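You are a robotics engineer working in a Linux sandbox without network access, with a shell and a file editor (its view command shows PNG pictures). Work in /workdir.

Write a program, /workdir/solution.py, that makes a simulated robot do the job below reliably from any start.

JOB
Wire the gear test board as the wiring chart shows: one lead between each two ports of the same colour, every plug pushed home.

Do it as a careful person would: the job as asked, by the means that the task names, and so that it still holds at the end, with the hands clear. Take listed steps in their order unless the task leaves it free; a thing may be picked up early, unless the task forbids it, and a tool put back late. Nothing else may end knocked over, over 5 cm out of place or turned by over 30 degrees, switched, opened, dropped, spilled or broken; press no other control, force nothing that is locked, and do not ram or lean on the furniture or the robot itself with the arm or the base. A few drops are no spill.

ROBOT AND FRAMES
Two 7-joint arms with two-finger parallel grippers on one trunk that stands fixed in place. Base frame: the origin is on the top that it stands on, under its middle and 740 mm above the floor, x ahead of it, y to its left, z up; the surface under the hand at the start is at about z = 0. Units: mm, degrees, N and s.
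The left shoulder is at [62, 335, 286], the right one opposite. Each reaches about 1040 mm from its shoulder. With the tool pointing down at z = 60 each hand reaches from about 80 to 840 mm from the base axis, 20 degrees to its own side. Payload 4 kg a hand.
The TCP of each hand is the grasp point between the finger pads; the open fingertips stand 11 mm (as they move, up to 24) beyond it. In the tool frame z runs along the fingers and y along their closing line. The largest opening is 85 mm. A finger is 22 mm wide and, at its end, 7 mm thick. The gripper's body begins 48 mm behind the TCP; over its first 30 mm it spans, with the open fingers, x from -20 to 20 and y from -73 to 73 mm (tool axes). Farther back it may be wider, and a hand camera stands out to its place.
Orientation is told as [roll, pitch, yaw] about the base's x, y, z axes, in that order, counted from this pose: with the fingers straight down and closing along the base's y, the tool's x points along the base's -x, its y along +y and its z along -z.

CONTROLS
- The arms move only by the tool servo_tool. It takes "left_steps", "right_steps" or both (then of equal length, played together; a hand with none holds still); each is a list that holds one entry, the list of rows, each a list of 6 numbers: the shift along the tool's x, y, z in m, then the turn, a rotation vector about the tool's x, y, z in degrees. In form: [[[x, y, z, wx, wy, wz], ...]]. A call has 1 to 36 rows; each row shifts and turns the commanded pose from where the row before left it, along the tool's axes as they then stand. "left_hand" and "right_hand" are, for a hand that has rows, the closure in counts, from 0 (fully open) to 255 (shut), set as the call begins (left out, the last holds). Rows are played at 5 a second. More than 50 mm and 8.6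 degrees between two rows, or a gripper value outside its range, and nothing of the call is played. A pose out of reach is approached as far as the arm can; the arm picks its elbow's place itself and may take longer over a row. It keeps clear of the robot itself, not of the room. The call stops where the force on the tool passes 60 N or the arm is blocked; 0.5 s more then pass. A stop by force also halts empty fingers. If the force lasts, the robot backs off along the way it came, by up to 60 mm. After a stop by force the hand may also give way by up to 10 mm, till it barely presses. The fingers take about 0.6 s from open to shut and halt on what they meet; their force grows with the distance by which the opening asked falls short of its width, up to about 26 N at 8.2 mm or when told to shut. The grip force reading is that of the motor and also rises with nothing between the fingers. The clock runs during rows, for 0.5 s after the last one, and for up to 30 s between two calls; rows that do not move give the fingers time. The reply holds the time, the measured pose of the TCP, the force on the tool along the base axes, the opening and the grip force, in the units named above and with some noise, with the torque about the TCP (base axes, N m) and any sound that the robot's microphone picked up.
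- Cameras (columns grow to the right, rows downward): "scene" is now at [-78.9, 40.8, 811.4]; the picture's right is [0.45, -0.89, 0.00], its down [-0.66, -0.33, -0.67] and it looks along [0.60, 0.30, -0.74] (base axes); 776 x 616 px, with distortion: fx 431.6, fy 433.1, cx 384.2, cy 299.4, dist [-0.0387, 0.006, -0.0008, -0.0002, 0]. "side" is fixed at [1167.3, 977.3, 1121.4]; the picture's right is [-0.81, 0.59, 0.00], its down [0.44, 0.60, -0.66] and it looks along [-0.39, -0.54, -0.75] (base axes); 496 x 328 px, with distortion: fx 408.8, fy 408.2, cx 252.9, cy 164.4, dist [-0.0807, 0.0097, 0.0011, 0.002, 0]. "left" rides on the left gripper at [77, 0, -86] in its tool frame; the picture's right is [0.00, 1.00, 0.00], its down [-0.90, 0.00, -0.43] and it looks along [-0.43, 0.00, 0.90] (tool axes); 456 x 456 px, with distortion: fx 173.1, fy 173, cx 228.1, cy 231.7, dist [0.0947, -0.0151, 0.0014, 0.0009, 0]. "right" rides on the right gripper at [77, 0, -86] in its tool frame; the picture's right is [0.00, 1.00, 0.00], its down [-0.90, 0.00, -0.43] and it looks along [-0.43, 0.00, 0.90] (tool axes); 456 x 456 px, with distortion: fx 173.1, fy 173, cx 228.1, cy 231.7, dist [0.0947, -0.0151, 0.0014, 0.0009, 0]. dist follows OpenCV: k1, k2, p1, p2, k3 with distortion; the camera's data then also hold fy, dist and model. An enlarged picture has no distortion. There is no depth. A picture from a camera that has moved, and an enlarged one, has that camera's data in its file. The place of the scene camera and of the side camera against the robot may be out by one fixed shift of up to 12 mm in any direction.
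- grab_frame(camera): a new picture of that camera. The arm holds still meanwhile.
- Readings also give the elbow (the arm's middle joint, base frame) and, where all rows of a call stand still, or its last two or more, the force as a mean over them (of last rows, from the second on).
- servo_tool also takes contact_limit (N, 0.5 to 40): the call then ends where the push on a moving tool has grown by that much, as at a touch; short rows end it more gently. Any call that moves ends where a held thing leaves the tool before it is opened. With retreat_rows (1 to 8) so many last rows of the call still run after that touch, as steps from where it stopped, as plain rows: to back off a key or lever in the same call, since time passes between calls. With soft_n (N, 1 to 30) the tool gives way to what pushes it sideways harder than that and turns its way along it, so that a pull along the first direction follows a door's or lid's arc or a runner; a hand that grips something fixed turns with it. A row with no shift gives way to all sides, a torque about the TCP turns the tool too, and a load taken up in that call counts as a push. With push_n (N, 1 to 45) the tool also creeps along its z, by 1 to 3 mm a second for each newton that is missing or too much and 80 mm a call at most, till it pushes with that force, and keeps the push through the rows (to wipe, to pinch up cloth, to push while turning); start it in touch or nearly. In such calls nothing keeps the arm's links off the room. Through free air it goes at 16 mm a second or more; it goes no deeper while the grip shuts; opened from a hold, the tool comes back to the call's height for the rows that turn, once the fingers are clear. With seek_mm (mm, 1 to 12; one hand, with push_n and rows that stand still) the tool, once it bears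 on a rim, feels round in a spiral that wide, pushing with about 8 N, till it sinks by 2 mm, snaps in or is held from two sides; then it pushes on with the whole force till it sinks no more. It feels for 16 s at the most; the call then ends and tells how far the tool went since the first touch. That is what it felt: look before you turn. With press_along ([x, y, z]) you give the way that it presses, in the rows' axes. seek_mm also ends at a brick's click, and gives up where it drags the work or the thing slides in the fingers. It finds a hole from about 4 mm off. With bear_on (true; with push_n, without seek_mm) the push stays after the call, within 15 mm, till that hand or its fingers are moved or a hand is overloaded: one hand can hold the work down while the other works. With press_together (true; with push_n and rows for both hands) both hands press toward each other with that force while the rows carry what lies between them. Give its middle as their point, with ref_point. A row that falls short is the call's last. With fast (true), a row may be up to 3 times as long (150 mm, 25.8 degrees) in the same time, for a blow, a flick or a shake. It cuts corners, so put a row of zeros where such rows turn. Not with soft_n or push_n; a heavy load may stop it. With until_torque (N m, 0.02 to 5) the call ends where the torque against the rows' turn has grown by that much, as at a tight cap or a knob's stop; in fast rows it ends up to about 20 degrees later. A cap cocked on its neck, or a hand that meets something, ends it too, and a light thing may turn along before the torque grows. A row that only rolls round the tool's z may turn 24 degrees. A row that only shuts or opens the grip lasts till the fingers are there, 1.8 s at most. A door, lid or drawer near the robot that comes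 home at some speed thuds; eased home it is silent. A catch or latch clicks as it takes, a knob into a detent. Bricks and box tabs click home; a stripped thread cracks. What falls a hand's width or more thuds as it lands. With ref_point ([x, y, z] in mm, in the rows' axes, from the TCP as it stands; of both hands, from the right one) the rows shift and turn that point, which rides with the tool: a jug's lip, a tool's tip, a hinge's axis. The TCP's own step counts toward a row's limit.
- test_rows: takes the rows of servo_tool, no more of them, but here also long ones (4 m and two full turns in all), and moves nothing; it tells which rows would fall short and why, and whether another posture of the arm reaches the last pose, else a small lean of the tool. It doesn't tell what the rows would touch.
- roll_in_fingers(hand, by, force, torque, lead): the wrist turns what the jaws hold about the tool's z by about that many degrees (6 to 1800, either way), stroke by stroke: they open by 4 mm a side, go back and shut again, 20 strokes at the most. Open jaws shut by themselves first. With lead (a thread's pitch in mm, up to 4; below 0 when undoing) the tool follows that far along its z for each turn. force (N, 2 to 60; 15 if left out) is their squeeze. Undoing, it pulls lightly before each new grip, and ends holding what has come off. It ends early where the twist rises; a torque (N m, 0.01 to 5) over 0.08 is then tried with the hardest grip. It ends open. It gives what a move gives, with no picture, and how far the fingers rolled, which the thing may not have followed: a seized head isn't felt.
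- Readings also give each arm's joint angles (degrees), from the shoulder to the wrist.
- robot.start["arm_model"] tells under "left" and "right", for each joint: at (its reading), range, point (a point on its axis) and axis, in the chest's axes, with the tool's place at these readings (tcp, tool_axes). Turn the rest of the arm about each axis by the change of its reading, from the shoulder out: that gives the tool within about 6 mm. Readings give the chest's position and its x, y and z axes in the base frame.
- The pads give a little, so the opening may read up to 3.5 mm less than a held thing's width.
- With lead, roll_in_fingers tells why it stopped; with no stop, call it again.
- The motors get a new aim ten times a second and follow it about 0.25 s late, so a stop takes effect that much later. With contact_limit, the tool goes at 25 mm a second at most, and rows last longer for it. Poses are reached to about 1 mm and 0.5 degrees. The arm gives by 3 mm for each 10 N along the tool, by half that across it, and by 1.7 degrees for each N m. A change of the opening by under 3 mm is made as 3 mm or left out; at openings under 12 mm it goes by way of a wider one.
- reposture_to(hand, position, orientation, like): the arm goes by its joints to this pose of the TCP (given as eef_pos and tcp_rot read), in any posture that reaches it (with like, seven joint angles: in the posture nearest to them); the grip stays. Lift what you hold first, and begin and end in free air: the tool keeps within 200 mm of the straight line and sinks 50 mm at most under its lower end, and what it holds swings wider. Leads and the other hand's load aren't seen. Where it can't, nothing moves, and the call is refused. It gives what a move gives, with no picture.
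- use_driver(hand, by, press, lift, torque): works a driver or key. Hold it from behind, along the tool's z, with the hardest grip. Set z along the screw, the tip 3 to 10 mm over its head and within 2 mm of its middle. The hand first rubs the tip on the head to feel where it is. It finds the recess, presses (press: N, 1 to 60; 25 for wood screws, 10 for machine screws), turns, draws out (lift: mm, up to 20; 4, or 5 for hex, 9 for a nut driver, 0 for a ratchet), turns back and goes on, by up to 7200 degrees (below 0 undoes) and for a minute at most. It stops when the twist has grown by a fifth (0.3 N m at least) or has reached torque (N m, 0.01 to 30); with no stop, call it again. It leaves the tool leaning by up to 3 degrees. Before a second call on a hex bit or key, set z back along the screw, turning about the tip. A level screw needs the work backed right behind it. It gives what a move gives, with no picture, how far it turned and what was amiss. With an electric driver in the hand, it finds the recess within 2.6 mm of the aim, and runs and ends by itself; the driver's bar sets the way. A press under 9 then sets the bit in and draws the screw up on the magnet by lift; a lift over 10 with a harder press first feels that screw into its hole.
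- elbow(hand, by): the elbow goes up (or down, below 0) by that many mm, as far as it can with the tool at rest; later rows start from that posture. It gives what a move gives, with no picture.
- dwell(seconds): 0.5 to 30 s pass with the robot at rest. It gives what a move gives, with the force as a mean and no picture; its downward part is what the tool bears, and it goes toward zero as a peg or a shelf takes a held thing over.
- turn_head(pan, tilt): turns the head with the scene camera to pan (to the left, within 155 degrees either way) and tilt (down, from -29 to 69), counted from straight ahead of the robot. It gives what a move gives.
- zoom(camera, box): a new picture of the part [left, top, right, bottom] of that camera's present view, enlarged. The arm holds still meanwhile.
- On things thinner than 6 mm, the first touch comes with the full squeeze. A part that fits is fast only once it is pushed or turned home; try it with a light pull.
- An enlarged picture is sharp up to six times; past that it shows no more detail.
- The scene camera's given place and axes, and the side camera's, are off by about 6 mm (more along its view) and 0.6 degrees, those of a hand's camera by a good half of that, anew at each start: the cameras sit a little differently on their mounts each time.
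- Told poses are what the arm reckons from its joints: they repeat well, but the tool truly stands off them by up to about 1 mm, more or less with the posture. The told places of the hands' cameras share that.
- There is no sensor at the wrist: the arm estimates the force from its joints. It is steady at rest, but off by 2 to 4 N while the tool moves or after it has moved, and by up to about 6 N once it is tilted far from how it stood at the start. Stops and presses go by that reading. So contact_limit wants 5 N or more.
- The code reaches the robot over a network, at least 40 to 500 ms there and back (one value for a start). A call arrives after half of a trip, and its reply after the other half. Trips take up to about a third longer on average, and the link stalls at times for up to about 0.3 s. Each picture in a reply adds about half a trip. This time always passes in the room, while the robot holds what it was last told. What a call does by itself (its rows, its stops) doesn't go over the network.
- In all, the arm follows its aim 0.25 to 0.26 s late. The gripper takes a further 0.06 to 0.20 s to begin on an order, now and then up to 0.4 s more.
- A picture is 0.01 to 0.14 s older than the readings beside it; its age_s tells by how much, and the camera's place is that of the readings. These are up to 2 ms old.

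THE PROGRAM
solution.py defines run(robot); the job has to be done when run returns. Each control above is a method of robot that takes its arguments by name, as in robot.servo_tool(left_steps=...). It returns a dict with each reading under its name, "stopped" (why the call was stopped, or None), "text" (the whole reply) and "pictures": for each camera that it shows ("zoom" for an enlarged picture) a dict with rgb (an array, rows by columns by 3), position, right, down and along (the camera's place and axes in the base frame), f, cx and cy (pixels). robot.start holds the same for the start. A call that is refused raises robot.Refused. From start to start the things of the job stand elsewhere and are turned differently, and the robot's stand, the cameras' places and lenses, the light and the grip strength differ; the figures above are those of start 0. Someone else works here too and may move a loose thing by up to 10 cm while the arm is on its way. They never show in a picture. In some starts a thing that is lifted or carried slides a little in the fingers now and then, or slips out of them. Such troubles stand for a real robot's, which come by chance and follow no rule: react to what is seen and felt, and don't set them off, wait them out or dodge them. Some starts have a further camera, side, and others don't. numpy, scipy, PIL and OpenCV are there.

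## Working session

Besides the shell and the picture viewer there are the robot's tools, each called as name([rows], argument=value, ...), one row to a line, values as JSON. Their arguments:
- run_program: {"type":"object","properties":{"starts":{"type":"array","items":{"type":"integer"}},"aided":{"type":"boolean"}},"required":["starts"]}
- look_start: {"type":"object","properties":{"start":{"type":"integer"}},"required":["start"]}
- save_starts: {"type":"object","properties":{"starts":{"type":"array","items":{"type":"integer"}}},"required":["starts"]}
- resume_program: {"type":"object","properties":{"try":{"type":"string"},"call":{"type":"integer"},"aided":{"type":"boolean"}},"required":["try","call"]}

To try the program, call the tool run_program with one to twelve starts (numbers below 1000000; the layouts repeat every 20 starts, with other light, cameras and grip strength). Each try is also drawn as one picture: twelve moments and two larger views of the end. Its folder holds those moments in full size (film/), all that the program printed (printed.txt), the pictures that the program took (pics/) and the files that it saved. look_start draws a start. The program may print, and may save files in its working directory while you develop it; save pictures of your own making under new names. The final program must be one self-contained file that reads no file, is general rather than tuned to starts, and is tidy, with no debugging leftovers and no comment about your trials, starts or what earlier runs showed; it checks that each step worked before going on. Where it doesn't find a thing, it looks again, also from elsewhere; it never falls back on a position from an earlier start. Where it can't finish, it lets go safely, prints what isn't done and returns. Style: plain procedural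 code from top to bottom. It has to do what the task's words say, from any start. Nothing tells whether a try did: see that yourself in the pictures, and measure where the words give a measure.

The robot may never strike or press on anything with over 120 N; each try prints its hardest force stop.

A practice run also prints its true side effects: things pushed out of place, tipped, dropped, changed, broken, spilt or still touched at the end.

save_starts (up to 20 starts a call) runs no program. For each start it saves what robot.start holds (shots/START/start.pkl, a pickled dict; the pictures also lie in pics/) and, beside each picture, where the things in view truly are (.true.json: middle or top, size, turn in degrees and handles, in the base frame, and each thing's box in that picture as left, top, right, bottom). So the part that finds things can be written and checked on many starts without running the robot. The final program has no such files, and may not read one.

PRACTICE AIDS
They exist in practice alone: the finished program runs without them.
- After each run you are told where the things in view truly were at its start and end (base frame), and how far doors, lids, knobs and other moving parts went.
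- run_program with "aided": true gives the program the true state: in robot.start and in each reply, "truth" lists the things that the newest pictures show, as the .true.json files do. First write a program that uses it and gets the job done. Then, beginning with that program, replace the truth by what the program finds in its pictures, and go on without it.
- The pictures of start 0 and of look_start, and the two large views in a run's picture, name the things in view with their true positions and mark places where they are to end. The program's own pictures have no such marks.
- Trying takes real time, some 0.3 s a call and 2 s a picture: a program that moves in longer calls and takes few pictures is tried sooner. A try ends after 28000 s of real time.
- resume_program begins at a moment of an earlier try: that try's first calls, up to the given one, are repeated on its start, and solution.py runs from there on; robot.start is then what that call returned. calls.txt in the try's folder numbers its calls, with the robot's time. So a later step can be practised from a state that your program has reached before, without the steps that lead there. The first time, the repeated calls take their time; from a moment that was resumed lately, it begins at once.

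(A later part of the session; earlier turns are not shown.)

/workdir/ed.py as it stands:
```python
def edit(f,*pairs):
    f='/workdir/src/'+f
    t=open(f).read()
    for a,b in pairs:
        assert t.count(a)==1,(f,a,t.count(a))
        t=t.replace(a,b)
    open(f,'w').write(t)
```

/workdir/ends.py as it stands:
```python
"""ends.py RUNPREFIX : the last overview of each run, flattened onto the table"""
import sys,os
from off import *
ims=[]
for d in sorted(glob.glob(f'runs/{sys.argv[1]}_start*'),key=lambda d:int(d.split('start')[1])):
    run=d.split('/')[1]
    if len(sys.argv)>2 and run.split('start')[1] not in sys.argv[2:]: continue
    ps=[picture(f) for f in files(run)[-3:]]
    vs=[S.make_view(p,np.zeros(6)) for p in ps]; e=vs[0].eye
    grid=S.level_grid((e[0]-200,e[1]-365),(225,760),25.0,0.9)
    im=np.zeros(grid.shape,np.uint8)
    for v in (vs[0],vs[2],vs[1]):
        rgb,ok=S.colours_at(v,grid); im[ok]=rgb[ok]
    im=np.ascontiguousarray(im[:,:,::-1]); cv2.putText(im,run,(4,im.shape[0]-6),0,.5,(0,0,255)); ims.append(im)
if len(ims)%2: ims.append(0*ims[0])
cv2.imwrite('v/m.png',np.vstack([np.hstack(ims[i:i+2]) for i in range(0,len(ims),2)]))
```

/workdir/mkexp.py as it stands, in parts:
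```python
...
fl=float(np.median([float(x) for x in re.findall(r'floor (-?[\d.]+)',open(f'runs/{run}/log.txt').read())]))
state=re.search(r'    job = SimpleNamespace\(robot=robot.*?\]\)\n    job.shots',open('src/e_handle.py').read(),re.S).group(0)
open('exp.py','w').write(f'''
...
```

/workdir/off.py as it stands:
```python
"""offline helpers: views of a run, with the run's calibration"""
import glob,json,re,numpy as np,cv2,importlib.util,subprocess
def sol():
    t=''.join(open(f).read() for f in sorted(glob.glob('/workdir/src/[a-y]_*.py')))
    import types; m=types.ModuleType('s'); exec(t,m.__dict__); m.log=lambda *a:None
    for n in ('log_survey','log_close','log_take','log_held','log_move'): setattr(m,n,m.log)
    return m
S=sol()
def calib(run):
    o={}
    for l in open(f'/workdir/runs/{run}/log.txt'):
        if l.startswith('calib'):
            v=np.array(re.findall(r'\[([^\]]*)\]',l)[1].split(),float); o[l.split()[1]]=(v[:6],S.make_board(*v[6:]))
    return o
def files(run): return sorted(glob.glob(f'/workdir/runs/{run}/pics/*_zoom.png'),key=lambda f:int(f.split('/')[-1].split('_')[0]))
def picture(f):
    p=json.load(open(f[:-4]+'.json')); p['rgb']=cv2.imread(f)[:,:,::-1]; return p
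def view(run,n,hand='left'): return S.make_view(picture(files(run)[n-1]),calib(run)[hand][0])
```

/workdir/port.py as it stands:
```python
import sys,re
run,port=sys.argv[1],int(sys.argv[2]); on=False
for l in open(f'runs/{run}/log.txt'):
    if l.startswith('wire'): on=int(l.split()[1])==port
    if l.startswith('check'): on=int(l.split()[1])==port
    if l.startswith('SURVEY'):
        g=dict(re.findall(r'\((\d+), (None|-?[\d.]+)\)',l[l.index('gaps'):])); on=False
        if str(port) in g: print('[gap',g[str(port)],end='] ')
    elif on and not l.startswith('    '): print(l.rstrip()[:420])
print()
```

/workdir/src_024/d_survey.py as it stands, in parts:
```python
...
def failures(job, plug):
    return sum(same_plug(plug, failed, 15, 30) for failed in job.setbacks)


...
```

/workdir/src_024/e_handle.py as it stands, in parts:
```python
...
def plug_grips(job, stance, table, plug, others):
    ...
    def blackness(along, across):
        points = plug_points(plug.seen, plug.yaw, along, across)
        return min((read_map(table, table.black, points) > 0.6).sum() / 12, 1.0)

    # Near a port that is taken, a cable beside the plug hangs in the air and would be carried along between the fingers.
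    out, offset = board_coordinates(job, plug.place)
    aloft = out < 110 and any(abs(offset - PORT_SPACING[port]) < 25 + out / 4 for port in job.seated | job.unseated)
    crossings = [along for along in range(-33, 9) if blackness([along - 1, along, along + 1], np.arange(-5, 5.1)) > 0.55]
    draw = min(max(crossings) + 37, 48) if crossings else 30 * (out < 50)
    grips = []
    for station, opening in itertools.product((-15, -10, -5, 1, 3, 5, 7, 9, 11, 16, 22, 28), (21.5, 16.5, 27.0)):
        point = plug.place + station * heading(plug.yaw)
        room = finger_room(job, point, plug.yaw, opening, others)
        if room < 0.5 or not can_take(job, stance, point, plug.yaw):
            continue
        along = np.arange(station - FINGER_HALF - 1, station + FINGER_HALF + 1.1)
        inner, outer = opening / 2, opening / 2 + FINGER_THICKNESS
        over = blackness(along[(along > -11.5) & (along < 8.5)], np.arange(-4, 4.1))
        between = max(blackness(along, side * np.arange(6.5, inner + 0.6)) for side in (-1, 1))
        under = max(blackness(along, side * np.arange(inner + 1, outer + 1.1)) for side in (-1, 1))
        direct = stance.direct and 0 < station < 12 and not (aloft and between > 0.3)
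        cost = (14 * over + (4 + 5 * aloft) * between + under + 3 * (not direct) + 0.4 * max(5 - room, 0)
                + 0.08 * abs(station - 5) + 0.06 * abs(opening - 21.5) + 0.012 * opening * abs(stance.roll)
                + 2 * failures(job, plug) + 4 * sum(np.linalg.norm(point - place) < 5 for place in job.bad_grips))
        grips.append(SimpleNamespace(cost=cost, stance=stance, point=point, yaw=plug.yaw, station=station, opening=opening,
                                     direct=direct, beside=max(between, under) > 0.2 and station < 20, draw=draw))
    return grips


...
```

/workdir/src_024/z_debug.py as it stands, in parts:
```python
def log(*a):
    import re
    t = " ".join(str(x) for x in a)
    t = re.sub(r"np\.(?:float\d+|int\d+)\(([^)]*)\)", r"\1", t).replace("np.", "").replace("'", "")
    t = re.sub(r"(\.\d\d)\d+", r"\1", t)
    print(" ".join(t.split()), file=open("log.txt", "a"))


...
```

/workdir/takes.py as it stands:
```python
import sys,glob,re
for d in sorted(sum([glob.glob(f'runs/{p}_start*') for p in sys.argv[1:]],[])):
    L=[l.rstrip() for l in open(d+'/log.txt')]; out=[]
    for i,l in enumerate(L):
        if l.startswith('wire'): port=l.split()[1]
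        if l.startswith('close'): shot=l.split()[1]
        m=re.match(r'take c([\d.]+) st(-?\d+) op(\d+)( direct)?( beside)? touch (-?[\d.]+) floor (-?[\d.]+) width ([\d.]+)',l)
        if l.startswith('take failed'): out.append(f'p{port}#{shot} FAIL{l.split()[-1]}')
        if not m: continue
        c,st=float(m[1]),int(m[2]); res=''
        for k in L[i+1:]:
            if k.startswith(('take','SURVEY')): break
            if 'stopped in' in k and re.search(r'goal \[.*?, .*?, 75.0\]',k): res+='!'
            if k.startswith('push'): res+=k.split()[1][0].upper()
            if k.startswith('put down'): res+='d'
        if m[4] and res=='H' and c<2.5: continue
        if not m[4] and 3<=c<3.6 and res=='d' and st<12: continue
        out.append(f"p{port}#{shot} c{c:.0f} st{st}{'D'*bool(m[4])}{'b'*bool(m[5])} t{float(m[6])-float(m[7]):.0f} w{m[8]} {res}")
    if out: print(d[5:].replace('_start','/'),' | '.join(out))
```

View /workdir/v/m.png

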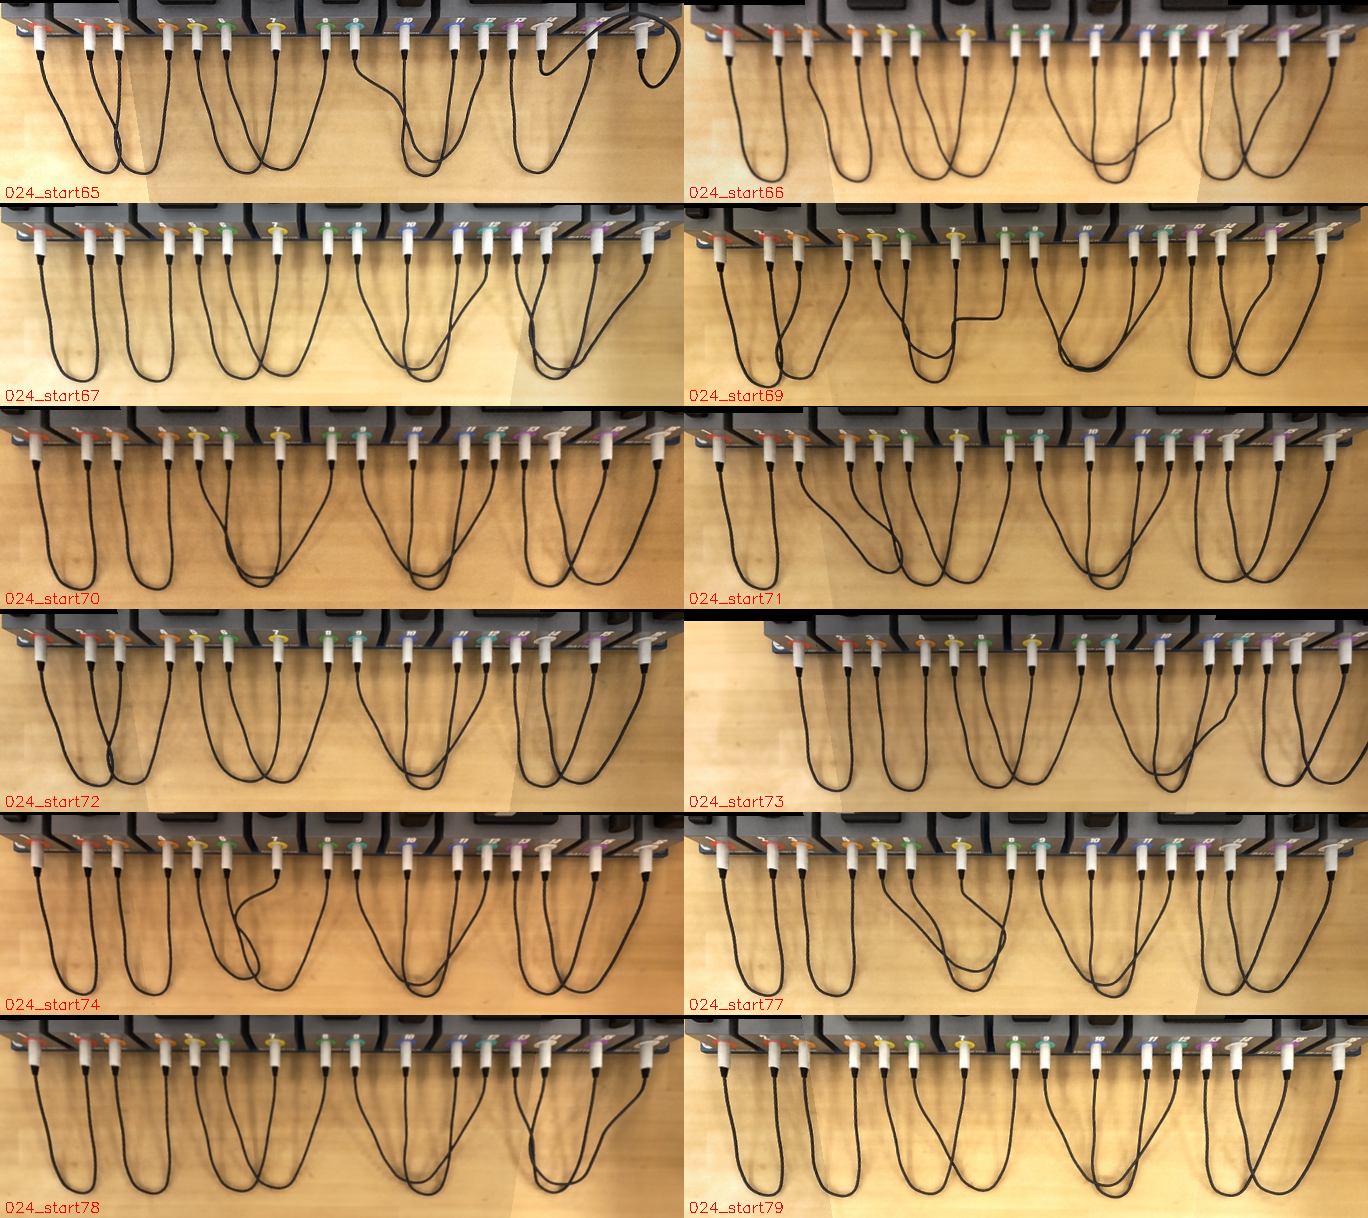

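```bash
cd /workdir && python - <<'EOF'
import cv2,numpy as np
from off import files
ims=[]
for r,n in ((66,40),(66,104),(66,112),(66,116),(69,50),(69,90),(79,65),(66,120)):
    a=cv2.resize(cv2.imread(files(f'024_start{r}')[n-1]),(320,320),interpolation=cv2.INTER_AREA); cv2.putText(a,f'{r}#{n}',(3,15),0,.5,(0,0,255)); ims.append(a)
cv2.imwrite('v/m.png',np.vstack([np.hstack(ims[:4]),np.hstack(ims[4:])]))
EOF
for x in "66 40" "66 104" "66 112" "66 116" "69 50" "69 90" "79 65"; do set -- $x; grep -B4 -A4 "^close $2 " runs/024_start$1/log.txt | grep -v "^SURVEY\|^plan\|^wiring" | sed 's/ q \[.*\] el \[[^]]*\]//; s/; the commanded.*//' | tail -4 | sed -n '2,3p' | cut -c1-175; grep -B3 "^close $2 " runs/024_start$1/log.txt | grep "^wire"; done
```

```text
    l 298.0 16 goal [657.6, 137.5, 19.8] [657.5, 136.1, 28.4] [0.1, 0.1, -145.7] F [1.1, -0.4, 0.0] op 22.1 stopped in row 14 (left hand): the force on the tool changed by as 
take failed, touch 4.6
wire 5 [650. 132. 6.] 35 [left, 0, 0, 0, True_, -0.77]
    l 862.1 4 goal [668.2, 258.3, 65.8] [669.6, 258.5, 65.8] [-0.1, 0.2, 153.8] F [1.2, 0.8, -0.3] op 16.8 None []
    l 865.6 16 goal [668.2, 258.3, 19.8] [667.7, 259.0, 28.1] [-0.2, 0.2, 153.8] F [1.7, -1.3, 1.2] op 16.8 stopped in row 14 (left hand): the force on the tool changed by as 
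wire 11 [619. 276. 6.] -16 [left, 0, 0, 0, True_, -1.0]
    l 918.8 16 goal [714.7, 297.9, 19.8] [714.9, 297.3, 28.4] [0.2, -0.2, 139.6] F [1.4, 0.5, 1.3] op 17.2 stopped in row 14 (left hand): the force on the tool changed by as m
take failed, touch 4.6
wire 11 [711. 302. 6.] -38 [left, 0, 0, 0, True_, -0.22]
    l 933.9 16 goal [720.1, 295.1, 19.8] [719.5, 294.9, 28.1] [0.3, -0.2, 142.0] F [0.3, 1.1, -0.4] op 16.8 stopped in row 15 (left hand): the force on the tool changed by as 
take failed, touch 4.3
wire 11 [711. 302. 6.] -38 [left, 0, 0, 0, True_, -0.22]
    r 432.3 16 goal [618.0, 2.7, 19.8] [618.1, 2.7, 37.9] [0.0, 0.0, -169.9] F [0.1, 1.5, 0.7] op 21.6 stopped in row 8 (right hand): the force on the tool changed by as much 
take failed, touch 14.1
wire 3 [612. 1. 6.] 7 [right, 0, 0, 0, True_, -0.7]
    l 813.2 16 goal [713.5, 459.0, 19.8] [712.5, 459.4, 28.7] [0.1, 0.0, -167.7] F [-2.3, 0.5, 3.0] op 17.1 stopped in row 13 (left hand): the force on the tool changed by as 
take failed, touch 4.9
wire 14 [702. 457. 6.] 8 [left, 0, 0, 0, True_, -0.20]
    l 513.7 16 goal [685.6, 77.2, 19.8] [685.7, 77.3, 28.4] [-0.2, -0.1, 171.0] F [-0.1, 1.4, 1.4] op 21.1 stopped in row 15 (left hand): the force on the tool changed by as m
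take failed, touch 4.6
wire 7 [681. 78. 6.] -8 [left, 0, 0, 0, True_, -0.04]
```

View /workdir/v/m.png

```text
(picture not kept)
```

```bash
cd /workdir && python - <<'EOF'
from ed import edit
edit('e_handle.py',('''    draw = min(max(crossings) + 37, 48) if crossings else 30 * (out < 50)
    grips = []
''','''    draw = min(max(crossings) + 37, 48) if crossings else 30 * (out < 50)
    failed, grips = failures(job, plug), []
'''),
('''        cost = (14 * over + (4 + 5 * aloft) * between + under + 3 * (not direct) + 0.4 * max(5 - room, 0)
''','''        cost = (14 * over + (4 + 5 * aloft) * between + (1 + 4 * failed) * under + 3 * (not direct) + 0.4 * max(5 - room, 0)
'''),('+ 2 * failures(job, plug) + 4 * sum','+ 2 * failed + 4 * sum'))
EOF
python build.py; python - <<'EOF'
import glob,re,numpy as np
rows={'left':[],'right':[]}; nxt=[]; pc=[]; snaps=[]; held=[]
for d in sorted(glob.glob('runs/015_*')+glob.glob('runs/019_*')+glob.glob('runs/024_*')):
    for l in open(d+'/log.txt'):
        if l.startswith('calib'): w=l.split(); rows[w[1]].append((int(w[2]),float(w[-1])))
        if l.startswith('pairs'): nxt.append(float(l.split()[-1])); pc.append(max(eval(re.findall(r'\[[^\]]*\]',l)[1])))
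        if l.startswith('push'):
            m=re.search(r'(-?[\d.]+):(\d+)\([^)]*\)S',l); f=[int(x) for x in re.findall(r':(\d+)\(',l)]
            snaps.append((l.split()[1],max(f),d[5:]))
for h in rows: a=np.array(rows[h]); print(h,'sightings',a[:,0].min(),a[:,0].max(),'rms max',a[:,1].max())
print('colour: worst own',max(pc),'nearest other',min(nxt), 'min ratio',min(np.array(nxt)/pc).round(1))
print(len(snaps),[s for s in snaps if s[0]!='home'],sorted(s[1] for s in snaps)[-12:])
EOF
```

```text
1361 lines
left sightings 23.0 28.0 rms max 0.34
right sightings 12.0 19.0 rms max 0.24
colour: worst own 0.12 nearest other 0.17 min ratio 1.7
547 [('short', 30, '015_start34'), ('short', 38, '015_start34'), ('short', 29, '019_start43'), ('short', 31, '019_start43'), ('jammed', 10, '019_start55')] [25, 26, 26, 26, 26, 26, 26, 27, 29, 30, 31, 38]
```

run_program(starts=[80,81,82,83,84,88,95,96,99,106,109,114])

```text
start 80: the program ran to its end; ended at 709 s after 509 calls; force stops 0; side effects: none; picture: runs/025_start80/film.png
truly, at the start (base frame, mm): gear lead middle [735.0, -34.0, 2.0]; white plug middle [643.0, -52.0, 6.0], turned 89.0 degrees; white plug middle [643.0, -13.0, 6.0], turned 89.0 degrees; gear lead middle [691.0, 133.0, 2.0]; white plug middle [622.0, 67.0, 6.0], turned 122.0 degrees; white plug middle [603.0, 101.0, 6.0], turned 122.0 degrees; gear lead middle [738.0, 180.0, 3.0]; white plug middle [645.0, 166.0, 6.0], turned 89.0 degrees; white plug middle [646.0, 204.0, 5.0], turned 86.0 degrees; gear lead middle [691.0, 272.0, 2.0]; white plug middle [598.0, 257.0, 6.0], turned 88.0 degrees; white plug middle [599.0, 295.0, 6.0], turned 88.0 degrees; gear lead middle [745.0, 365.0, 2.0]; white plug middle [656.0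, 333.0, 6.0], turned 98.0 degrees; white plug middle [651.0, 370.0, 6.0], turned 98.0 degrees; gear lead middle [773.0, 441.0, 2.0]
truly, at the end (base frame, mm): gear lead middle [654.0, 2.0, 16.0]; white plug middle [563.0, -27.0, 30.0], turned 90.0 degrees; white plug middle [563.0, 28.0, 30.0], turned 90.0 degrees; gear lead middle [654.0, 83.0, 16.0]; white plug middle [563.0, 60.0, 30.0], turned 90.0 degrees; white plug middle [563.0, 115.0, 30.0], turned 90.0 degrees; gear lead middle [652.0, 187.0, 13.0]; white plug middle [563.0, 147.0, 30.0], turned 90.0 degrees; white plug middle [563.0, 234.0, 29.0], turned 90.0 degrees; gear lead middle [652.0, 235.0, 15.0]; white plug middle [563.0, 179.0, 30.0], turned 90.0 degrees; white plug middle [563.0, 289.0, 30.0], turned 90.0 degrees; gear lead middle [648.0, 391.0, 18.0]; white plug middle [563.0, 321.0, 30.0], turned 90.0 degrees; white plug middle [563.0, 463.0, 30.0], turned 90.0 degrees; gear lead middle [654.0, 402.0, 15.0]
setbacks 1 put downs 1 mends 0
All leads are wired and pushed home.

start 81: the program ran to its end; ended at 700 s after 508 calls; force stops 0; side effects: none; picture: runs/025_start81/film.png
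truly, at the start (base frame, mm): gear lead middle [714.0, -216.0, 2.0]; white plug middle [628.0, -176.0, 6.0], turned 54.0 degrees; white plug middle [651.0, -146.0, 6.0], turned 54.0 degrees; gear lead middle [748.0, -48.0, 2.0]; white plug middle [655.0, -64.0, 6.0], turned 88.0 degrees; white plug middle [656.0, -26.0, 6.0], turned 88.0 degrees; gear lead middle [672.0, 5.0, 2.0]; white plug middle [581.0, -17.0, 6.0], turned 91.0 degrees; white plug middle [580.0, 21.0, 6.0], turned 91.0 degrees; gear lead middle [634.0, 124.0, 2.0]; white plug middle [542.0, 112.0, 6.0], turned 89.0 degrees; white plug middle [542.0, 151.0, 6.0], turned 89.0 degrees; gear lead middle [723.0, 164.0, 2.0]; white plug middle [629.0, 150.0, 6.0], turned 86.0 degrees; white plug middle [632.0, 189.0, 6.0], turned 86.0 degrees; gear lead middle [679.0, 233.0, 2.0]
truly, at the end (base frame, mm): gear lead middle [604.0, -148.0, 16.0]; white plug middle [513.0, -177.0, 30.0], turned 90.0 degrees; white plug middle [513.0, -122.0, 30.0], turned 90.0 degrees; gear lead middle [604.0, -64.0, 16.0]; white plug middle [513.0, -90.0, 30.0], turned 90.0 degrees; white plug middle [513.0, -35.0, 30.0], turned 90.0 degrees; gear lead middle [603.0, 40.0, 15.0]; white plug middle [513.0, -3.0, 30.0], turned 90.0 degrees; white plug middle [513.0, 84.0, 30.0], turned 90.0 degrees; gear lead middle [602.0, 80.0, 17.0]; white plug middle [513.0, 29.0, 30.0], turned 90.0 degrees; white plug middle [513.0, 139.0, 30.0], turned 90.0 degrees; gear lead middle [599.0, 243.0, 18.0]; white plug middle [513.0, 171.0, 30.0], turned 90.0 degrees; white plug middle [513.0, 313.0, 30.0], turned 90.0 degrees; gear lead middle [604.0, 254.0, 15.0]
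setbacks 0 put downs 0 mends 0
All leads are wired and pushed home.

start 82: the program ran to its end; ended at 750 s after 490 calls; force stops 0; side effects: none; picture: runs/025_start82/film.png
truly, at the start (base frame, mm): gear lead middle [752.0, -48.0, 2.0]; white plug middle [659.0, -37.0, 6.0], turned 72.0 degrees; white plug middle [671.0, -1.0, 6.0], turned 72.0 degrees; gear lead middle [748.0, 87.0, 2.0]; white plug middle [655.0, 71.0, 6.0], turned 88.0 degrees; white plug middle [656.0, 109.0, 6.0], turned 88.0 degrees; gear lead middle [766.0, 144.0, 2.0]; white plug middle [672.0, 148.0, 6.0], turned 76.0 degrees; white plug middle [681.0, 185.0, 6.0], turned 76.0 degrees; gear lead middle [734.0, 249.0, 2.0]; white plug middle [640.0, 239.0, 6.0], turned 84.0 degrees; white plug middle [644.0, 277.0, 6.0], turned 84.0 degrees; gear lead middle [780.0, 364.0, 2.0]; white plug middle [689.0, 339.0, 6.0], turned 94.0 degrees; white plug middle [687.0, 377.0, 6.0], turned 94.0 degrees; gear lead middle [713.0, 398.0, 4.0]
truly, at the end (base frame, mm): gear lead middle [654.0, 2.0, 16.0]; white plug middle [563.0, -27.0, 30.0], turned 90.0 degrees; white plug middle [563.0, 28.0, 30.0], turned 90.0 degrees; gear lead middle [654.0, 87.0, 16.0]; white plug middle [563.0, 60.0, 30.0], turned 90.0 degrees; white plug middle [563.0, 115.0, 30.0], turned 90.0 degrees; gear lead middle [653.0, 190.0, 14.0]; white plug middle [563.0, 147.0, 30.0], turned 90.0 degrees; white plug middle [563.0, 234.0, 30.0], turned 90.0 degrees; gear lead middle [652.0, 233.0, 16.0]; white plug middle [563.0, 179.0, 30.0], turned 90.0 degrees; white plug middle [563.0, 289.0, 30.0], turned 90.0 degrees; gear lead middle [649.0, 391.0, 19.0]; white plug middle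 [563.0, 321.0, 30.0], turned 90.0 degrees; white plug middle [563.0, 463.0, 30.0], turned 90.0 degrees; gear lead middle [653.0, 417.0, 16.0]
setbacks 0 put downs 1 mends 0
All leads are wired and pushed home.

start 83: the program ran to its end; ended at 769 s after 540 calls; force stops 0; side effects: none; picture: runs/025_start83/film.png
truly, at the start (base frame, mm): gear lead middle [822.0, 22.0, 2.0]; white plug middle [731.0, -3.0, 6.0], turned 93.0 degrees; white plug middle [729.0, 35.0, 6.0], turned 93.0 degrees; gear lead middle [807.0, 112.0, 2.0]; white plug middle [722.0, 71.0, 6.0], turned 104.0 degrees; white plug middle [713.0, 108.0, 6.0], turned 104.0 degrees; gear lead middle [804.0, 173.0, 2.0]; white plug middle [711.0, 163.0, 6.0], turned 84.0 degrees; white plug middle [714.0, 201.0, 6.0], turned 84.0 degrees; gear lead middle [788.0, 243.0, 2.0]; white plug middle [694.0, 246.0, 6.0], turned 76.0 degrees; white plug middle [703.0, 283.0, 6.0], turned 77.0 degrees; gear lead middle [665.0, 267.0, 3.0]; white plug middle [601.0, 217.0, 6.0], turned 62.0 degrees; white plug middle [618.0, 251.0, 6.0], turned 62.0 degrees; gear lead middle [799.0, 427.0, 3.0]
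truly, at the end (base frame, mm): gear lead middle [654.0, -2.0, 17.0]; white plug middle [563.0, -27.0, 30.0], turned 90.0 degrees; white plug middle [563.0, 28.0, 30.0], turned 89.0 degrees; gear lead middle [654.0, 87.0, 16.0]; white plug middle [563.0, 60.0, 30.0], turned 90.0 degrees; white plug middle [563.0, 115.0, 30.0], turned 90.0 degrees; gear lead middle [653.0, 190.0, 16.0]; white plug middle [563.0, 147.0, 30.0], turned 90.0 degrees; white plug middle [563.0, 234.0, 30.0], turned 90.0 degrees; gear lead middle [652.0, 235.0, 17.0]; white plug middle [563.0, 179.0, 30.0], turned 90.0 degrees; white plug middle [563.0, 289.0, 30.0], turned 90.0 degrees; gear lead middle [641.0, 410.0, 18.0]; white plug middle [563.0, 321.0, 30.0], turned 90.0 degrees; white plug middle [563.0, 463.0, 30.0], turned 90.0 degrees; gear lead middle [615.0, 450.0, 26.0]
setbacks 1 put downs 4 mends 0
All leads are wired and pushed home.

start 84: the program ran to its end; ended at 765 s after 508 calls; force stops 0; side effects: none; picture: runs/025_start84/film.png
truly, at the start (base frame, mm): gear lead middle [778.0, -34.0, 2.0]; white plug middle [685.0, -50.0, 6.0], turned 88.0 degrees; white plug middle [686.0, -12.0, 6.0], turned 88.0 degrees; gear lead middle [709.0, 15.0, 2.0]; white plug middle [613.0, 28.0, 6.0], turned 59.0 degrees; white plug middle [633.0, 60.0, 6.0], turned 59.0 degrees; gear lead middle [763.0, 245.0, 2.0]; white plug middle [674.0, 213.0, 6.0], turned 98.0 degrees; white plug middle [669.0, 251.0, 6.0], turned 98.0 degrees; gear lead middle [689.0, 174.0, 2.0]; white plug middle [595.0, 183.0, 6.0], turned 73.0 degrees; white plug middle [606.0, 219.0, 6.0], turned 73.0 degrees; gear lead middle [661.0, 291.0, 2.0]; white plug middle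 [570.0, 269.0, 6.0], turned 92.0 degrees; white plug middle [568.0, 307.0, 6.0], turned 92.0 degrees; gear lead middle [719.0, 342.0, 2.0]
truly, at the end (base frame, mm): gear lead middle [604.0, -51.0, 16.0]; white plug middle [513.0, -77.0, 30.0], turned 90.0 degrees; white plug middle [513.0, -22.0, 30.0], turned 90.0 degrees; gear lead middle [602.0, 53.0, 16.0]; white plug middle [513.0, 10.0, 30.0], turned 90.0 degrees; white plug middle [513.0, 65.0, 30.0], turned 90.0 degrees; gear lead middle [602.0, 183.0, 16.0]; white plug middle [513.0, 129.0, 30.0], turned 90.0 degrees; white plug middle [513.0, 239.0, 30.0], turned 90.0 degrees; gear lead middle [603.0, 140.0, 16.0]; white plug middle [513.0, 97.0, 30.0], turned 90.0 degrees; white plug middle [513.0, 184.0, 30.0], turned 90.0 degrees; gear lead middle [599.0, 341.0, 17.0]; white plug middle [513.0, 271.0, 30.0], turned 90.0 degrees; white plug middle [513.0, 413.0, 30.0], turned 90.0 degrees; gear lead middle [602.0, 351.0, 11.0]
setbacks 0 put downs 1 mends 0
All leads are wired and pushed home.

start 88: the program ran to its end; ended at 1091 s after 618 calls; force stops 0; side effects: none; picture: runs/025_start88/film.png
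truly, at the start (base frame, mm): gear lead middle [790.0, -2.0, 2.0]; white plug middle [701.0, -35.0, 6.0], turned 99.0 degrees; white plug middle [696.0, 3.0, 6.0], turned 99.0 degrees; gear lead middle [845.0, 193.0, 1.0]; white plug middle [752.0, 177.0, 6.0], turned 88.0 degrees; white plug middle [754.0, 215.0, 6.0], turned 87.0 degrees; gear lead middle [752.0, 131.0, 2.0]; white plug middle [657.0, 129.0, 6.0], turned 79.0 degrees; white plug middle [664.0, 167.0, 6.0], turned 79.0 degrees; gear lead middle [769.0, 296.0, 4.0]; white plug middle [694.0, 243.0, 5.0], turned 112.0 degrees; white plug middle [688.0, 253.0, 6.0], turned 114.0 degrees; gear lead middle [726.0, 304.0, 10.0]; white plug middle [793.0, 221.0, 6.0], turned -103.0 degrees; white plug middle [621.0, 373.0, 5.0], turned 65.0 degrees; gear lead middle [734.0, 425.0, 2.0]
truly, at the end (base frame, mm): gear lead middle [654.0, 2.0, 16.0]; white plug middle [563.0, -27.0, 30.0], turned 90.0 degrees; white plug middle [563.0, 28.0, 30.0], turned 90.0 degrees; gear lead middle [653.0, 189.0, 16.0]; white plug middle [563.0, 147.0, 30.0], turned 90.0 degrees; white plug middle [563.0, 234.0, 30.0], turned 90.0 degrees; gear lead middle [654.0, 86.0, 16.0]; white plug middle [563.0, 60.0, 30.0], turned 90.0 degrees; white plug middle [563.0, 115.0, 30.0], turned 90.0 degrees; gear lead middle [636.0, 265.0, 18.0]; white plug middle [563.0, 179.0, 30.0], turned 90.0 degrees; white plug middle [563.0, 289.0, 30.0], turned 90.0 degrees; gear lead middle [636.0, 381.0, 22.0]; white plug middle [563.0, 376.0, 30.0], turned 89.0 degrees; white plug middle [563.0, 431.0, 30.0], turned 89.0 degrees; gear lead middle [644.0, 382.0, 16.0]
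setbacks 3 put downs 9 mends 0
All leads are wired and pushed home.

start 95: the program ran to its end; ended at 856 s after 550 calls; force stops 0; side effects: none; picture: runs/025_start95/film.png
truly, at the start (base frame, mm): gear lead middle [836.0, -64.0, 2.0]; white plug middle [756.0, -113.0, 6.0], turned 109.0 degrees; white plug middle [743.0, -77.0, 6.0], turned 109.0 degrees; gear lead middle [776.0, -20.0, 2.0]; white plug middle [682.0, -30.0, 6.0], turned 87.0 degrees; white plug middle [686.0, 7.0, 6.0], turned 84.0 degrees; gear lead middle [684.0, -67.0, 10.0]; white plug middle [605.0, -32.0, 5.0], turned -107.0 degrees; white plug middle [615.0, -3.0, 6.0], turned -138.0 degrees; gear lead middle [724.0, 193.0, 4.0]; white plug middle [645.0, 137.0, 5.0], turned 116.0 degrees; white plug middle [634.0, 174.0, 5.0], turned 113.0 degrees; gear lead middle [727.0, 250.0, 3.0]; white plug middle [637.0, 242.0, 5.0], turned 83.0 degrees; white plug middle [634.0, 280.0, 6.0], turned 83.0 degrees; gear lead middle [752.0, 377.0, 2.0]
truly, at the end (base frame, mm): gear lead middle [654.0, -101.0, 16.0]; white plug middle [563.0, -127.0, 30.0], turned 90.0 degrees; white plug middle [563.0, -72.0, 30.0], turned 90.0 degrees; gear lead middle [653.0, 91.0, 16.0]; white plug middle [563.0, 47.0, 30.0], turned 90.0 degrees; white plug middle [563.0, 134.0, 30.0], turned 90.0 degrees; gear lead middle [649.0, -9.0, 19.0]; white plug middle [563.0, -40.0, 30.0], turned -90.0 degrees; white plug middle [563.0, 15.0, 30.0], turned -90.0 degrees; gear lead middle [639.0, 164.0, 18.0]; white plug middle [563.0, 79.0, 30.0], turned 90.0 degrees; white plug middle [563.0, 189.0, 30.0], turned 90.0 degrees; gear lead middle [643.0, 273.0, 15.0]; white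 plug middle [563.0, 276.0, 30.0], turned 89.0 degrees; white plug middle [563.0, 331.0, 30.0], turned 90.0 degrees; gear lead middle [648.0, 292.0, 16.0]
setbacks 1 put downs 3 mends 0
All leads are wired and pushed home.

start 96: the program ran to its end; ended at 872 s after 524 calls; force stops 0; side effects: none; picture: runs/025_start96/film.png
truly, at the start (base frame, mm): gear lead middle [749.0, -136.0, 2.0]; white plug middle [658.0, -109.0, 6.0], turned 61.0 degrees; white plug middle [676.0, -76.0, 6.0], turned 61.0 degrees; gear lead middle [824.0, -11.0, 2.0]; white plug middle [730.0, -10.0, 6.0], turned 78.0 degrees; white plug middle [738.0, 26.0, 6.0], turned 78.0 degrees; gear lead middle [760.0, 57.0, 2.0]; white plug middle [666.0, 52.0, 6.0], turned 81.0 degrees; white plug middle [671.0, 89.0, 6.0], turned 81.0 degrees; gear lead middle [765.0, 188.0, 2.0]; white plug middle [688.0, 135.0, 6.0], turned 113.0 degrees; white plug middle [673.0, 170.0, 6.0], turned 113.0 degrees; gear lead middle [707.0, 269.0, 2.0]; white plug middle [619.0, 237.0, 6.0], turned 100.0 degrees; white plug middle [612.0, 274.0, 6.0], turned 90.0 degrees; gear lead middle [703.0, 331.0, 2.0]
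truly, at the end (base frame, mm): gear lead middle [654.0, -101.0, 16.0]; white plug middle [563.0, -127.0, 30.0], turned 90.0 degrees; white plug middle [563.0, -72.0, 30.0], turned 90.0 degrees; gear lead middle [654.0, -14.0, 16.0]; white plug middle [563.0, -40.0, 30.0], turned 90.0 degrees; white plug middle [563.0, 15.0, 30.0], turned 90.0 degrees; gear lead middle [653.0, 90.0, 15.0]; white plug middle [563.0, 47.0, 30.0], turned 90.0 degrees; white plug middle [563.0, 134.0, 30.0], turned 90.0 degrees; gear lead middle [652.0, 133.0, 16.0]; white plug middle [563.0, 79.0, 30.0], turned 90.0 degrees; white plug middle [563.0, 189.0, 30.0], turned 90.0 degrees; gear lead middle [648.0, 290.0, 16.0]; white plug middle [563.0, 221.0, 30.0], turned 90.0 degrees; white plug middle [563.0, 363.0, 30.0], turned 90.0 degrees; gear lead middle [645.0, 327.0, 25.0]
setbacks 1 put downs 2 mends 0
All leads are wired and pushed home.

start 99: the program ran to its end; ended at 782 s after 531 calls; force stops 0; side effects: none; picture: runs/025_start99/film.png
truly, at the start (base frame, mm): gear lead middle [802.0, -126.0, 3.0]; white plug middle [711.0, -100.0, 6.0], turned 62.0 degrees; white plug middle [730.0, -65.0, 6.0], turned 64.0 degrees; gear lead middle [730.0, -66.0, 2.0]; white plug middle [641.0, -32.0, 6.0], turned 56.0 degrees; white plug middle [662.0, 0.0, 6.0], turned 56.0 degrees; gear lead middle [769.0, 49.0, 2.0]; white plug middle [675.0, 43.0, 6.0], turned 82.0 degrees; white plug middle [680.0, 80.0, 6.0], turned 82.0 degrees; gear lead middle [724.0, 103.0, 2.0]; white plug middle [629.0, 121.0, 6.0], turned 58.0 degrees; white plug middle [650.0, 153.0, 6.0], turned 58.0 degrees; gear lead middle [715.0, 283.0, 2.0]; white plug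 middle [643.0, 222.0, 6.0], turned 118.0 degrees; white plug middle [625.0, 256.0, 6.0], turned 118.0 degrees; gear lead middle [713.0, 328.0, 4.0]
truly, at the end (base frame, mm): gear lead middle [654.0, -104.0, 16.0]; white plug middle [563.0, -127.0, 30.0], turned 90.0 degrees; white plug middle [563.0, -72.0, 30.0], turned 90.0 degrees; gear lead middle [654.0, -14.0, 15.0]; white plug middle [563.0, -40.0, 30.0], turned 90.0 degrees; white plug middle [563.0, 15.0, 30.0], turned 90.0 degrees; gear lead middle [645.0, 123.0, 24.0]; white plug middle [563.0, 79.0, 30.0], turned 90.0 degrees; white plug middle [563.0, 189.0, 30.0], turned 90.0 degrees; gear lead middle [651.0, 104.0, 16.0]; white plug middle [563.0, 47.0, 30.0], turned 90.0 degrees; white plug middle [563.0, 134.0, 30.0], turned 90.0 degrees; gear lead middle [649.0, 291.0, 18.0]; white plug middle [563.0, 221.0, 30.0], turned 90.0 degrees; white plug middle [563.0, 363.0, 30.0], turned 90.0 degrees; gear lead middle [653.0, 303.0, 13.0]
setbacks 2 put downs 1 mends 0
All leads are wired and pushed home.

start 106: the program ran to its end; ended at 911 s after 552 calls; force stops 0; side effects: none; picture: runs/025_start106/film.png
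truly, at the start (base frame, mm): gear lead middle [700.0, -68.0, 2.0]; white plug middle [635.0, -136.0, 6.0], turned 124.0 degrees; white plug middle [613.0, -104.0, 6.0], turned 124.0 degrees; gear lead middle [808.0, -19.0, 2.0]; white plug middle [718.0, -45.0, 6.0], turned 94.0 degrees; white plug middle [715.0, -6.0, 6.0], turned 93.0 degrees; gear lead middle [714.0, 36.0, 2.0]; white plug middle [620.0, 51.0, 6.0], turned 70.0 degrees; white plug middle [634.0, 86.0, 6.0], turned 70.0 degrees; gear lead middle [761.0, 149.0, 2.0]; white plug middle [667.0, 146.0, 6.0], turned 80.0 degrees; white plug middle [674.0, 184.0, 6.0], turned 80.0 degrees; gear lead middle [701.0, 232.0, 2.0]; white plug middle [607.0, 238.0, 6.0], turned 74.0 degrees; white plug middle [617.0, 275.0, 6.0], turned 74.0 degrees; gear lead middle [797.0, 313.0, 2.0]
truly, at the end (base frame, mm): gear lead middle [654.0, -100.0, 15.0]; white plug middle [563.0, -127.0, 30.0], turned 90.0 degrees; white plug middle [563.0, -72.0, 30.0], turned 90.0 degrees; gear lead middle [654.0, -6.0, 16.0]; white plug middle [563.0, -40.0, 30.0], turned 90.0 degrees; white plug middle [563.0, 15.0, 30.0], turned 90.0 degrees; gear lead middle [652.0, 91.0, 14.0]; white plug middle [563.0, 47.0, 30.0], turned 90.0 degrees; white plug middle [563.0, 134.0, 30.0], turned 90.0 degrees; gear lead middle [652.0, 134.0, 16.0]; white plug middle [563.0, 79.0, 30.0], turned 91.0 degrees; white plug middle [563.0, 189.0, 30.0], turned 90.0 degrees; gear lead middle [648.0, 292.0, 19.0]; white plug middle [563.0, 221.0, 30.0], turned 90.0 degrees; gear lead middle [654.0, 304.0, 15.0]; white plug middle [563.0, 276.0, 30.0], turned 90.0 degrees
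setbacks 2 put downs 3 mends 0
All leads are wired and pushed home.

start 109: the program ran to its end; ended at 854 s after 529 calls; force stops 0; side effects: none; picture: runs/025_start109/film.png
truly, at the start (base frame, mm): gear lead middle [760.0, -128.0, 2.0]; white plug middle [667.0, -137.0, 6.0], turned 84.0 degrees; white plug middle [671.0, -99.0, 6.0], turned 84.0 degrees; gear lead middle [713.0, 6.0, 2.0]; white plug middle [637.0, -35.0, 6.0], turned 123.0 degrees; white plug middle [617.0, -3.0, 6.0], turned 123.0 degrees; gear lead middle [775.0, 48.0, 2.0]; white plug middle [682.0, 34.0, 6.0], turned 87.0 degrees; white plug middle [684.0, 72.0, 6.0], turned 87.0 degrees; gear lead middle [739.0, 143.0, 2.0]; white plug middle [649.0, 118.0, 6.0], turned 94.0 degrees; white plug middle [646.0, 156.0, 6.0], turned 94.0 degrees; gear lead middle [695.0, 217.0, 2.0]; white plug middle [602.0, 206.0, 6.0], turned 85.0 degrees; white plug middle [605.0, 244.0, 6.0], turned 85.0 degrees; gear lead middle [754.0, 336.0, 3.0]
truly, at the end (base frame, mm): gear lead middle [654.0, -98.0, 15.0]; white plug middle [563.0, -127.0, 30.0], turned 90.0 degrees; white plug middle [563.0, -72.0, 30.0], turned 90.0 degrees; gear lead middle [649.0, -36.0, 18.0]; white plug middle [563.0, -40.0, 30.0], turned 90.0 degrees; white plug middle [563.0, 15.0, 30.0], turned 90.0 degrees; gear lead middle [642.0, 125.0, 28.0]; white plug middle [563.0, 79.0, 30.0], turned 90.0 degrees; white plug middle [564.0, 189.0, 30.0], turned 89.0 degrees; gear lead middle [652.0, 98.0, 16.0]; white plug middle [563.0, 47.0, 30.0], turned 90.0 degrees; white plug middle [563.0, 134.0, 30.0], turned 90.0 degrees; gear lead middle [649.0, 288.0, 19.0]; white plug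 middle [563.0, 221.0, 30.0], turned 90.0 degrees; white plug middle [563.0, 363.0, 30.0], turned 90.0 degrees; gear lead middle [650.0, 293.0, 23.0]
setbacks 1 put downs 2 mends 0
All leads are wired and pushed home.

start 114: the program ran to its end; ended at 815 s after 530 calls; force stops 0; side effects: none; picture: runs/025_start114/film.png
truly, at the start (base frame, mm): gear lead middle [699.0, -148.0, 2.0]; white plug middle [605.0, -148.0, 6.0], turned 78.0 degrees; white plug middle [613.0, -111.0, 6.0], turned 78.0 degrees; gear lead middle [650.0, -11.0, 2.0]; white plug middle [556.0, -18.0, 6.0], turned 83.0 degrees; white plug middle [561.0, 20.0, 6.0], turned 83.0 degrees; gear lead middle [699.0, 75.0, 2.0]; white plug middle [605.0, 63.0, 6.0], turned 85.0 degrees; white plug middle [608.0, 101.0, 6.0], turned 85.0 degrees; gear lead middle [646.0, 154.0, 2.0]; white plug middle [553.0, 139.0, 6.0], turned 88.0 degrees; white plug middle [555.0, 177.0, 6.0], turned 88.0 degrees; gear lead middle [677.0, 226.0, 2.0]; white plug middle [582.0, 222.0, 6.0], turned 81.0 degrees; white plug middle [589.0, 260.0, 6.0], turned 81.0 degrees; gear lead middle [688.0, 335.0, 2.0]
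truly, at the end (base frame, mm): gear lead middle [604.0, -98.0, 16.0]; white plug middle [513.0, -127.0, 30.0], turned 90.0 degrees; white plug middle [513.0, -72.0, 30.0], turned 90.0 degrees; gear lead middle [604.0, -13.0, 15.0]; white plug middle [513.0, -40.0, 30.0], turned 90.0 degrees; white plug middle [513.0, 15.0, 30.0], turned 90.0 degrees; gear lead middle [602.0, 89.0, 13.0]; white plug middle [513.0, 47.0, 30.0], turned 90.0 degrees; gear lead middle [601.0, 136.0, 16.0]; white plug middle [513.0, 79.0, 30.0], turned 90.0 degrees; white plug middle [513.0, 189.0, 30.0], turned 90.0 degrees; gear lead middle [599.0, 291.0, 18.0]; white plug middle [513.0, 221.0, 30.0], turned 90.0 degrees; white plug middle [513.0, 363.0, 30.0], turned 90.0 degrees; gear lead middle [603.0, 302.0, 14.0]; white plug middle [513.0, 276.0, 30.0], turned 90.0 degrees
setbacks 1 put downs 2 mends 0
All leads are wired and pushed home.
```

```bash
cd /workdir && cp -r src src_025; python ends.py 025; python takes.py 025; for d in runs/025_*; do grep SURVEY $d/log.txt | tail -1 | sed 's/.*gaps//' | python -c "
import sys;g=eval(sys.stdin.read());v=[x[1] for x in g];print('$d'[-3:],len(v),min(v),max(v),end='; ')"; done; python port.py 025_start109 7 | cut -c1-400 | tail -2; grep -h "^wiring" runs/02[45]*/log.txt | awk '{print int($3)}' | sort -n | head -5 | tr '\n' ' '; grep -h "^pairs" runs/0{15,19,24,25}*/log.txt | awk '{print $NF, $0}' | sort -n | head -3 | sed 's/pairs \[[^]]*\]//'
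```

```text
025/106 p2#41 FAIL11.0 | p5#55 c1 st9Db t3 w10.9 d | p11#77 c10 st59 t0 w2.6 d | p11#81 c4 st5Db t3 w10.9 H
025/109 p6#70 c13 st22 t0 w7.5 d | p14#86 c10 st51 t0 w1.7 d
025/114 p5#65 c10 st67 t0 w2.3 d | p5#69 c5 st-5b t3 w10.8 d
025/80 p11#89 c9 st43 t0 w2.2 d
025/83 p1#41 c2 st5D t-1 w10.8 H | p12#51 c2 st5D t-0 w10.8 H | p9#56 c8 st-15b t3 w10.8 d
025/88 p9#71 c5 st22 t0 w10.8 d | p9#76 c6 st28 t0 w6.8 d | p7#103 c6 st7 t-0 w10.8 d | p7#104 c0 st5D t0 w10.8 d | p7#110 c0 st5D t0 w10.8 d
025/95 p2#41 c3 st9D t-0 w10.7 H | p13#72 c5 st22 t0 w7.2 d | p9#87 c2 st5D t-1 w10.7 H
025/96 p3#71 c2 st5D t-0 w10.6 H | p11#91 c9 st22 t0 w10.6 d
025/99 p1#30 FAIL6.7 | p1#34 c6 st11Db t2 w10.8 H | p6#94 c14 st22 t0 w7.7 d
106 16 -0.1 0.9; 109 16 -0.0 0.7; 114 16 -0.6 0.4; t80 16 0.4 0.9; t81 16 -0.3 0.2; t82 16 0.7 1.2; t83 16 -0.8 0.7; t84 16 0.7 1.9; t88 16 -0.3 0.4; t95 16 0.7 1.2; t96 16 0.4 0.9; t99 16 -0.0 0.2; push home [0. 0.1] 14.2:1(0.1,-0.6) 10.0:1(0.1,0.5) 7.9:3(0.4,-0.5) 6.7:4(0.1,-0.3) 5.7:7(0.2,0.0) 4.9:9(0.2,0.0) 2.2:8(0.2,-0.3) 0.2:10(0.1,-0.1)S 0.1:14(0.1,0.0) 0.1:18(0.1,0.1)
[gap 0.2] [gap -0.0] [gap 0.2] [gap 0.2] [gap -0.0] [gap 0.5] [gap 0.2] [gap 0.2] [gap 0.2] 
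19 32 40 41 41 0.17  [0.06, 0.06, 0.08, 0.01, 0.09, 0.03, 0.02, 0.01] next 0.17
0.18  [0.06, 0.09, 0.06, 0.0, 0.07, 0.03, 0.02, 0.03] next 0.18
0.18  [0.07, 0.08, 0.07, 0.01, 0.09, 0.05, 0.03, 0.05] next 0.18
```

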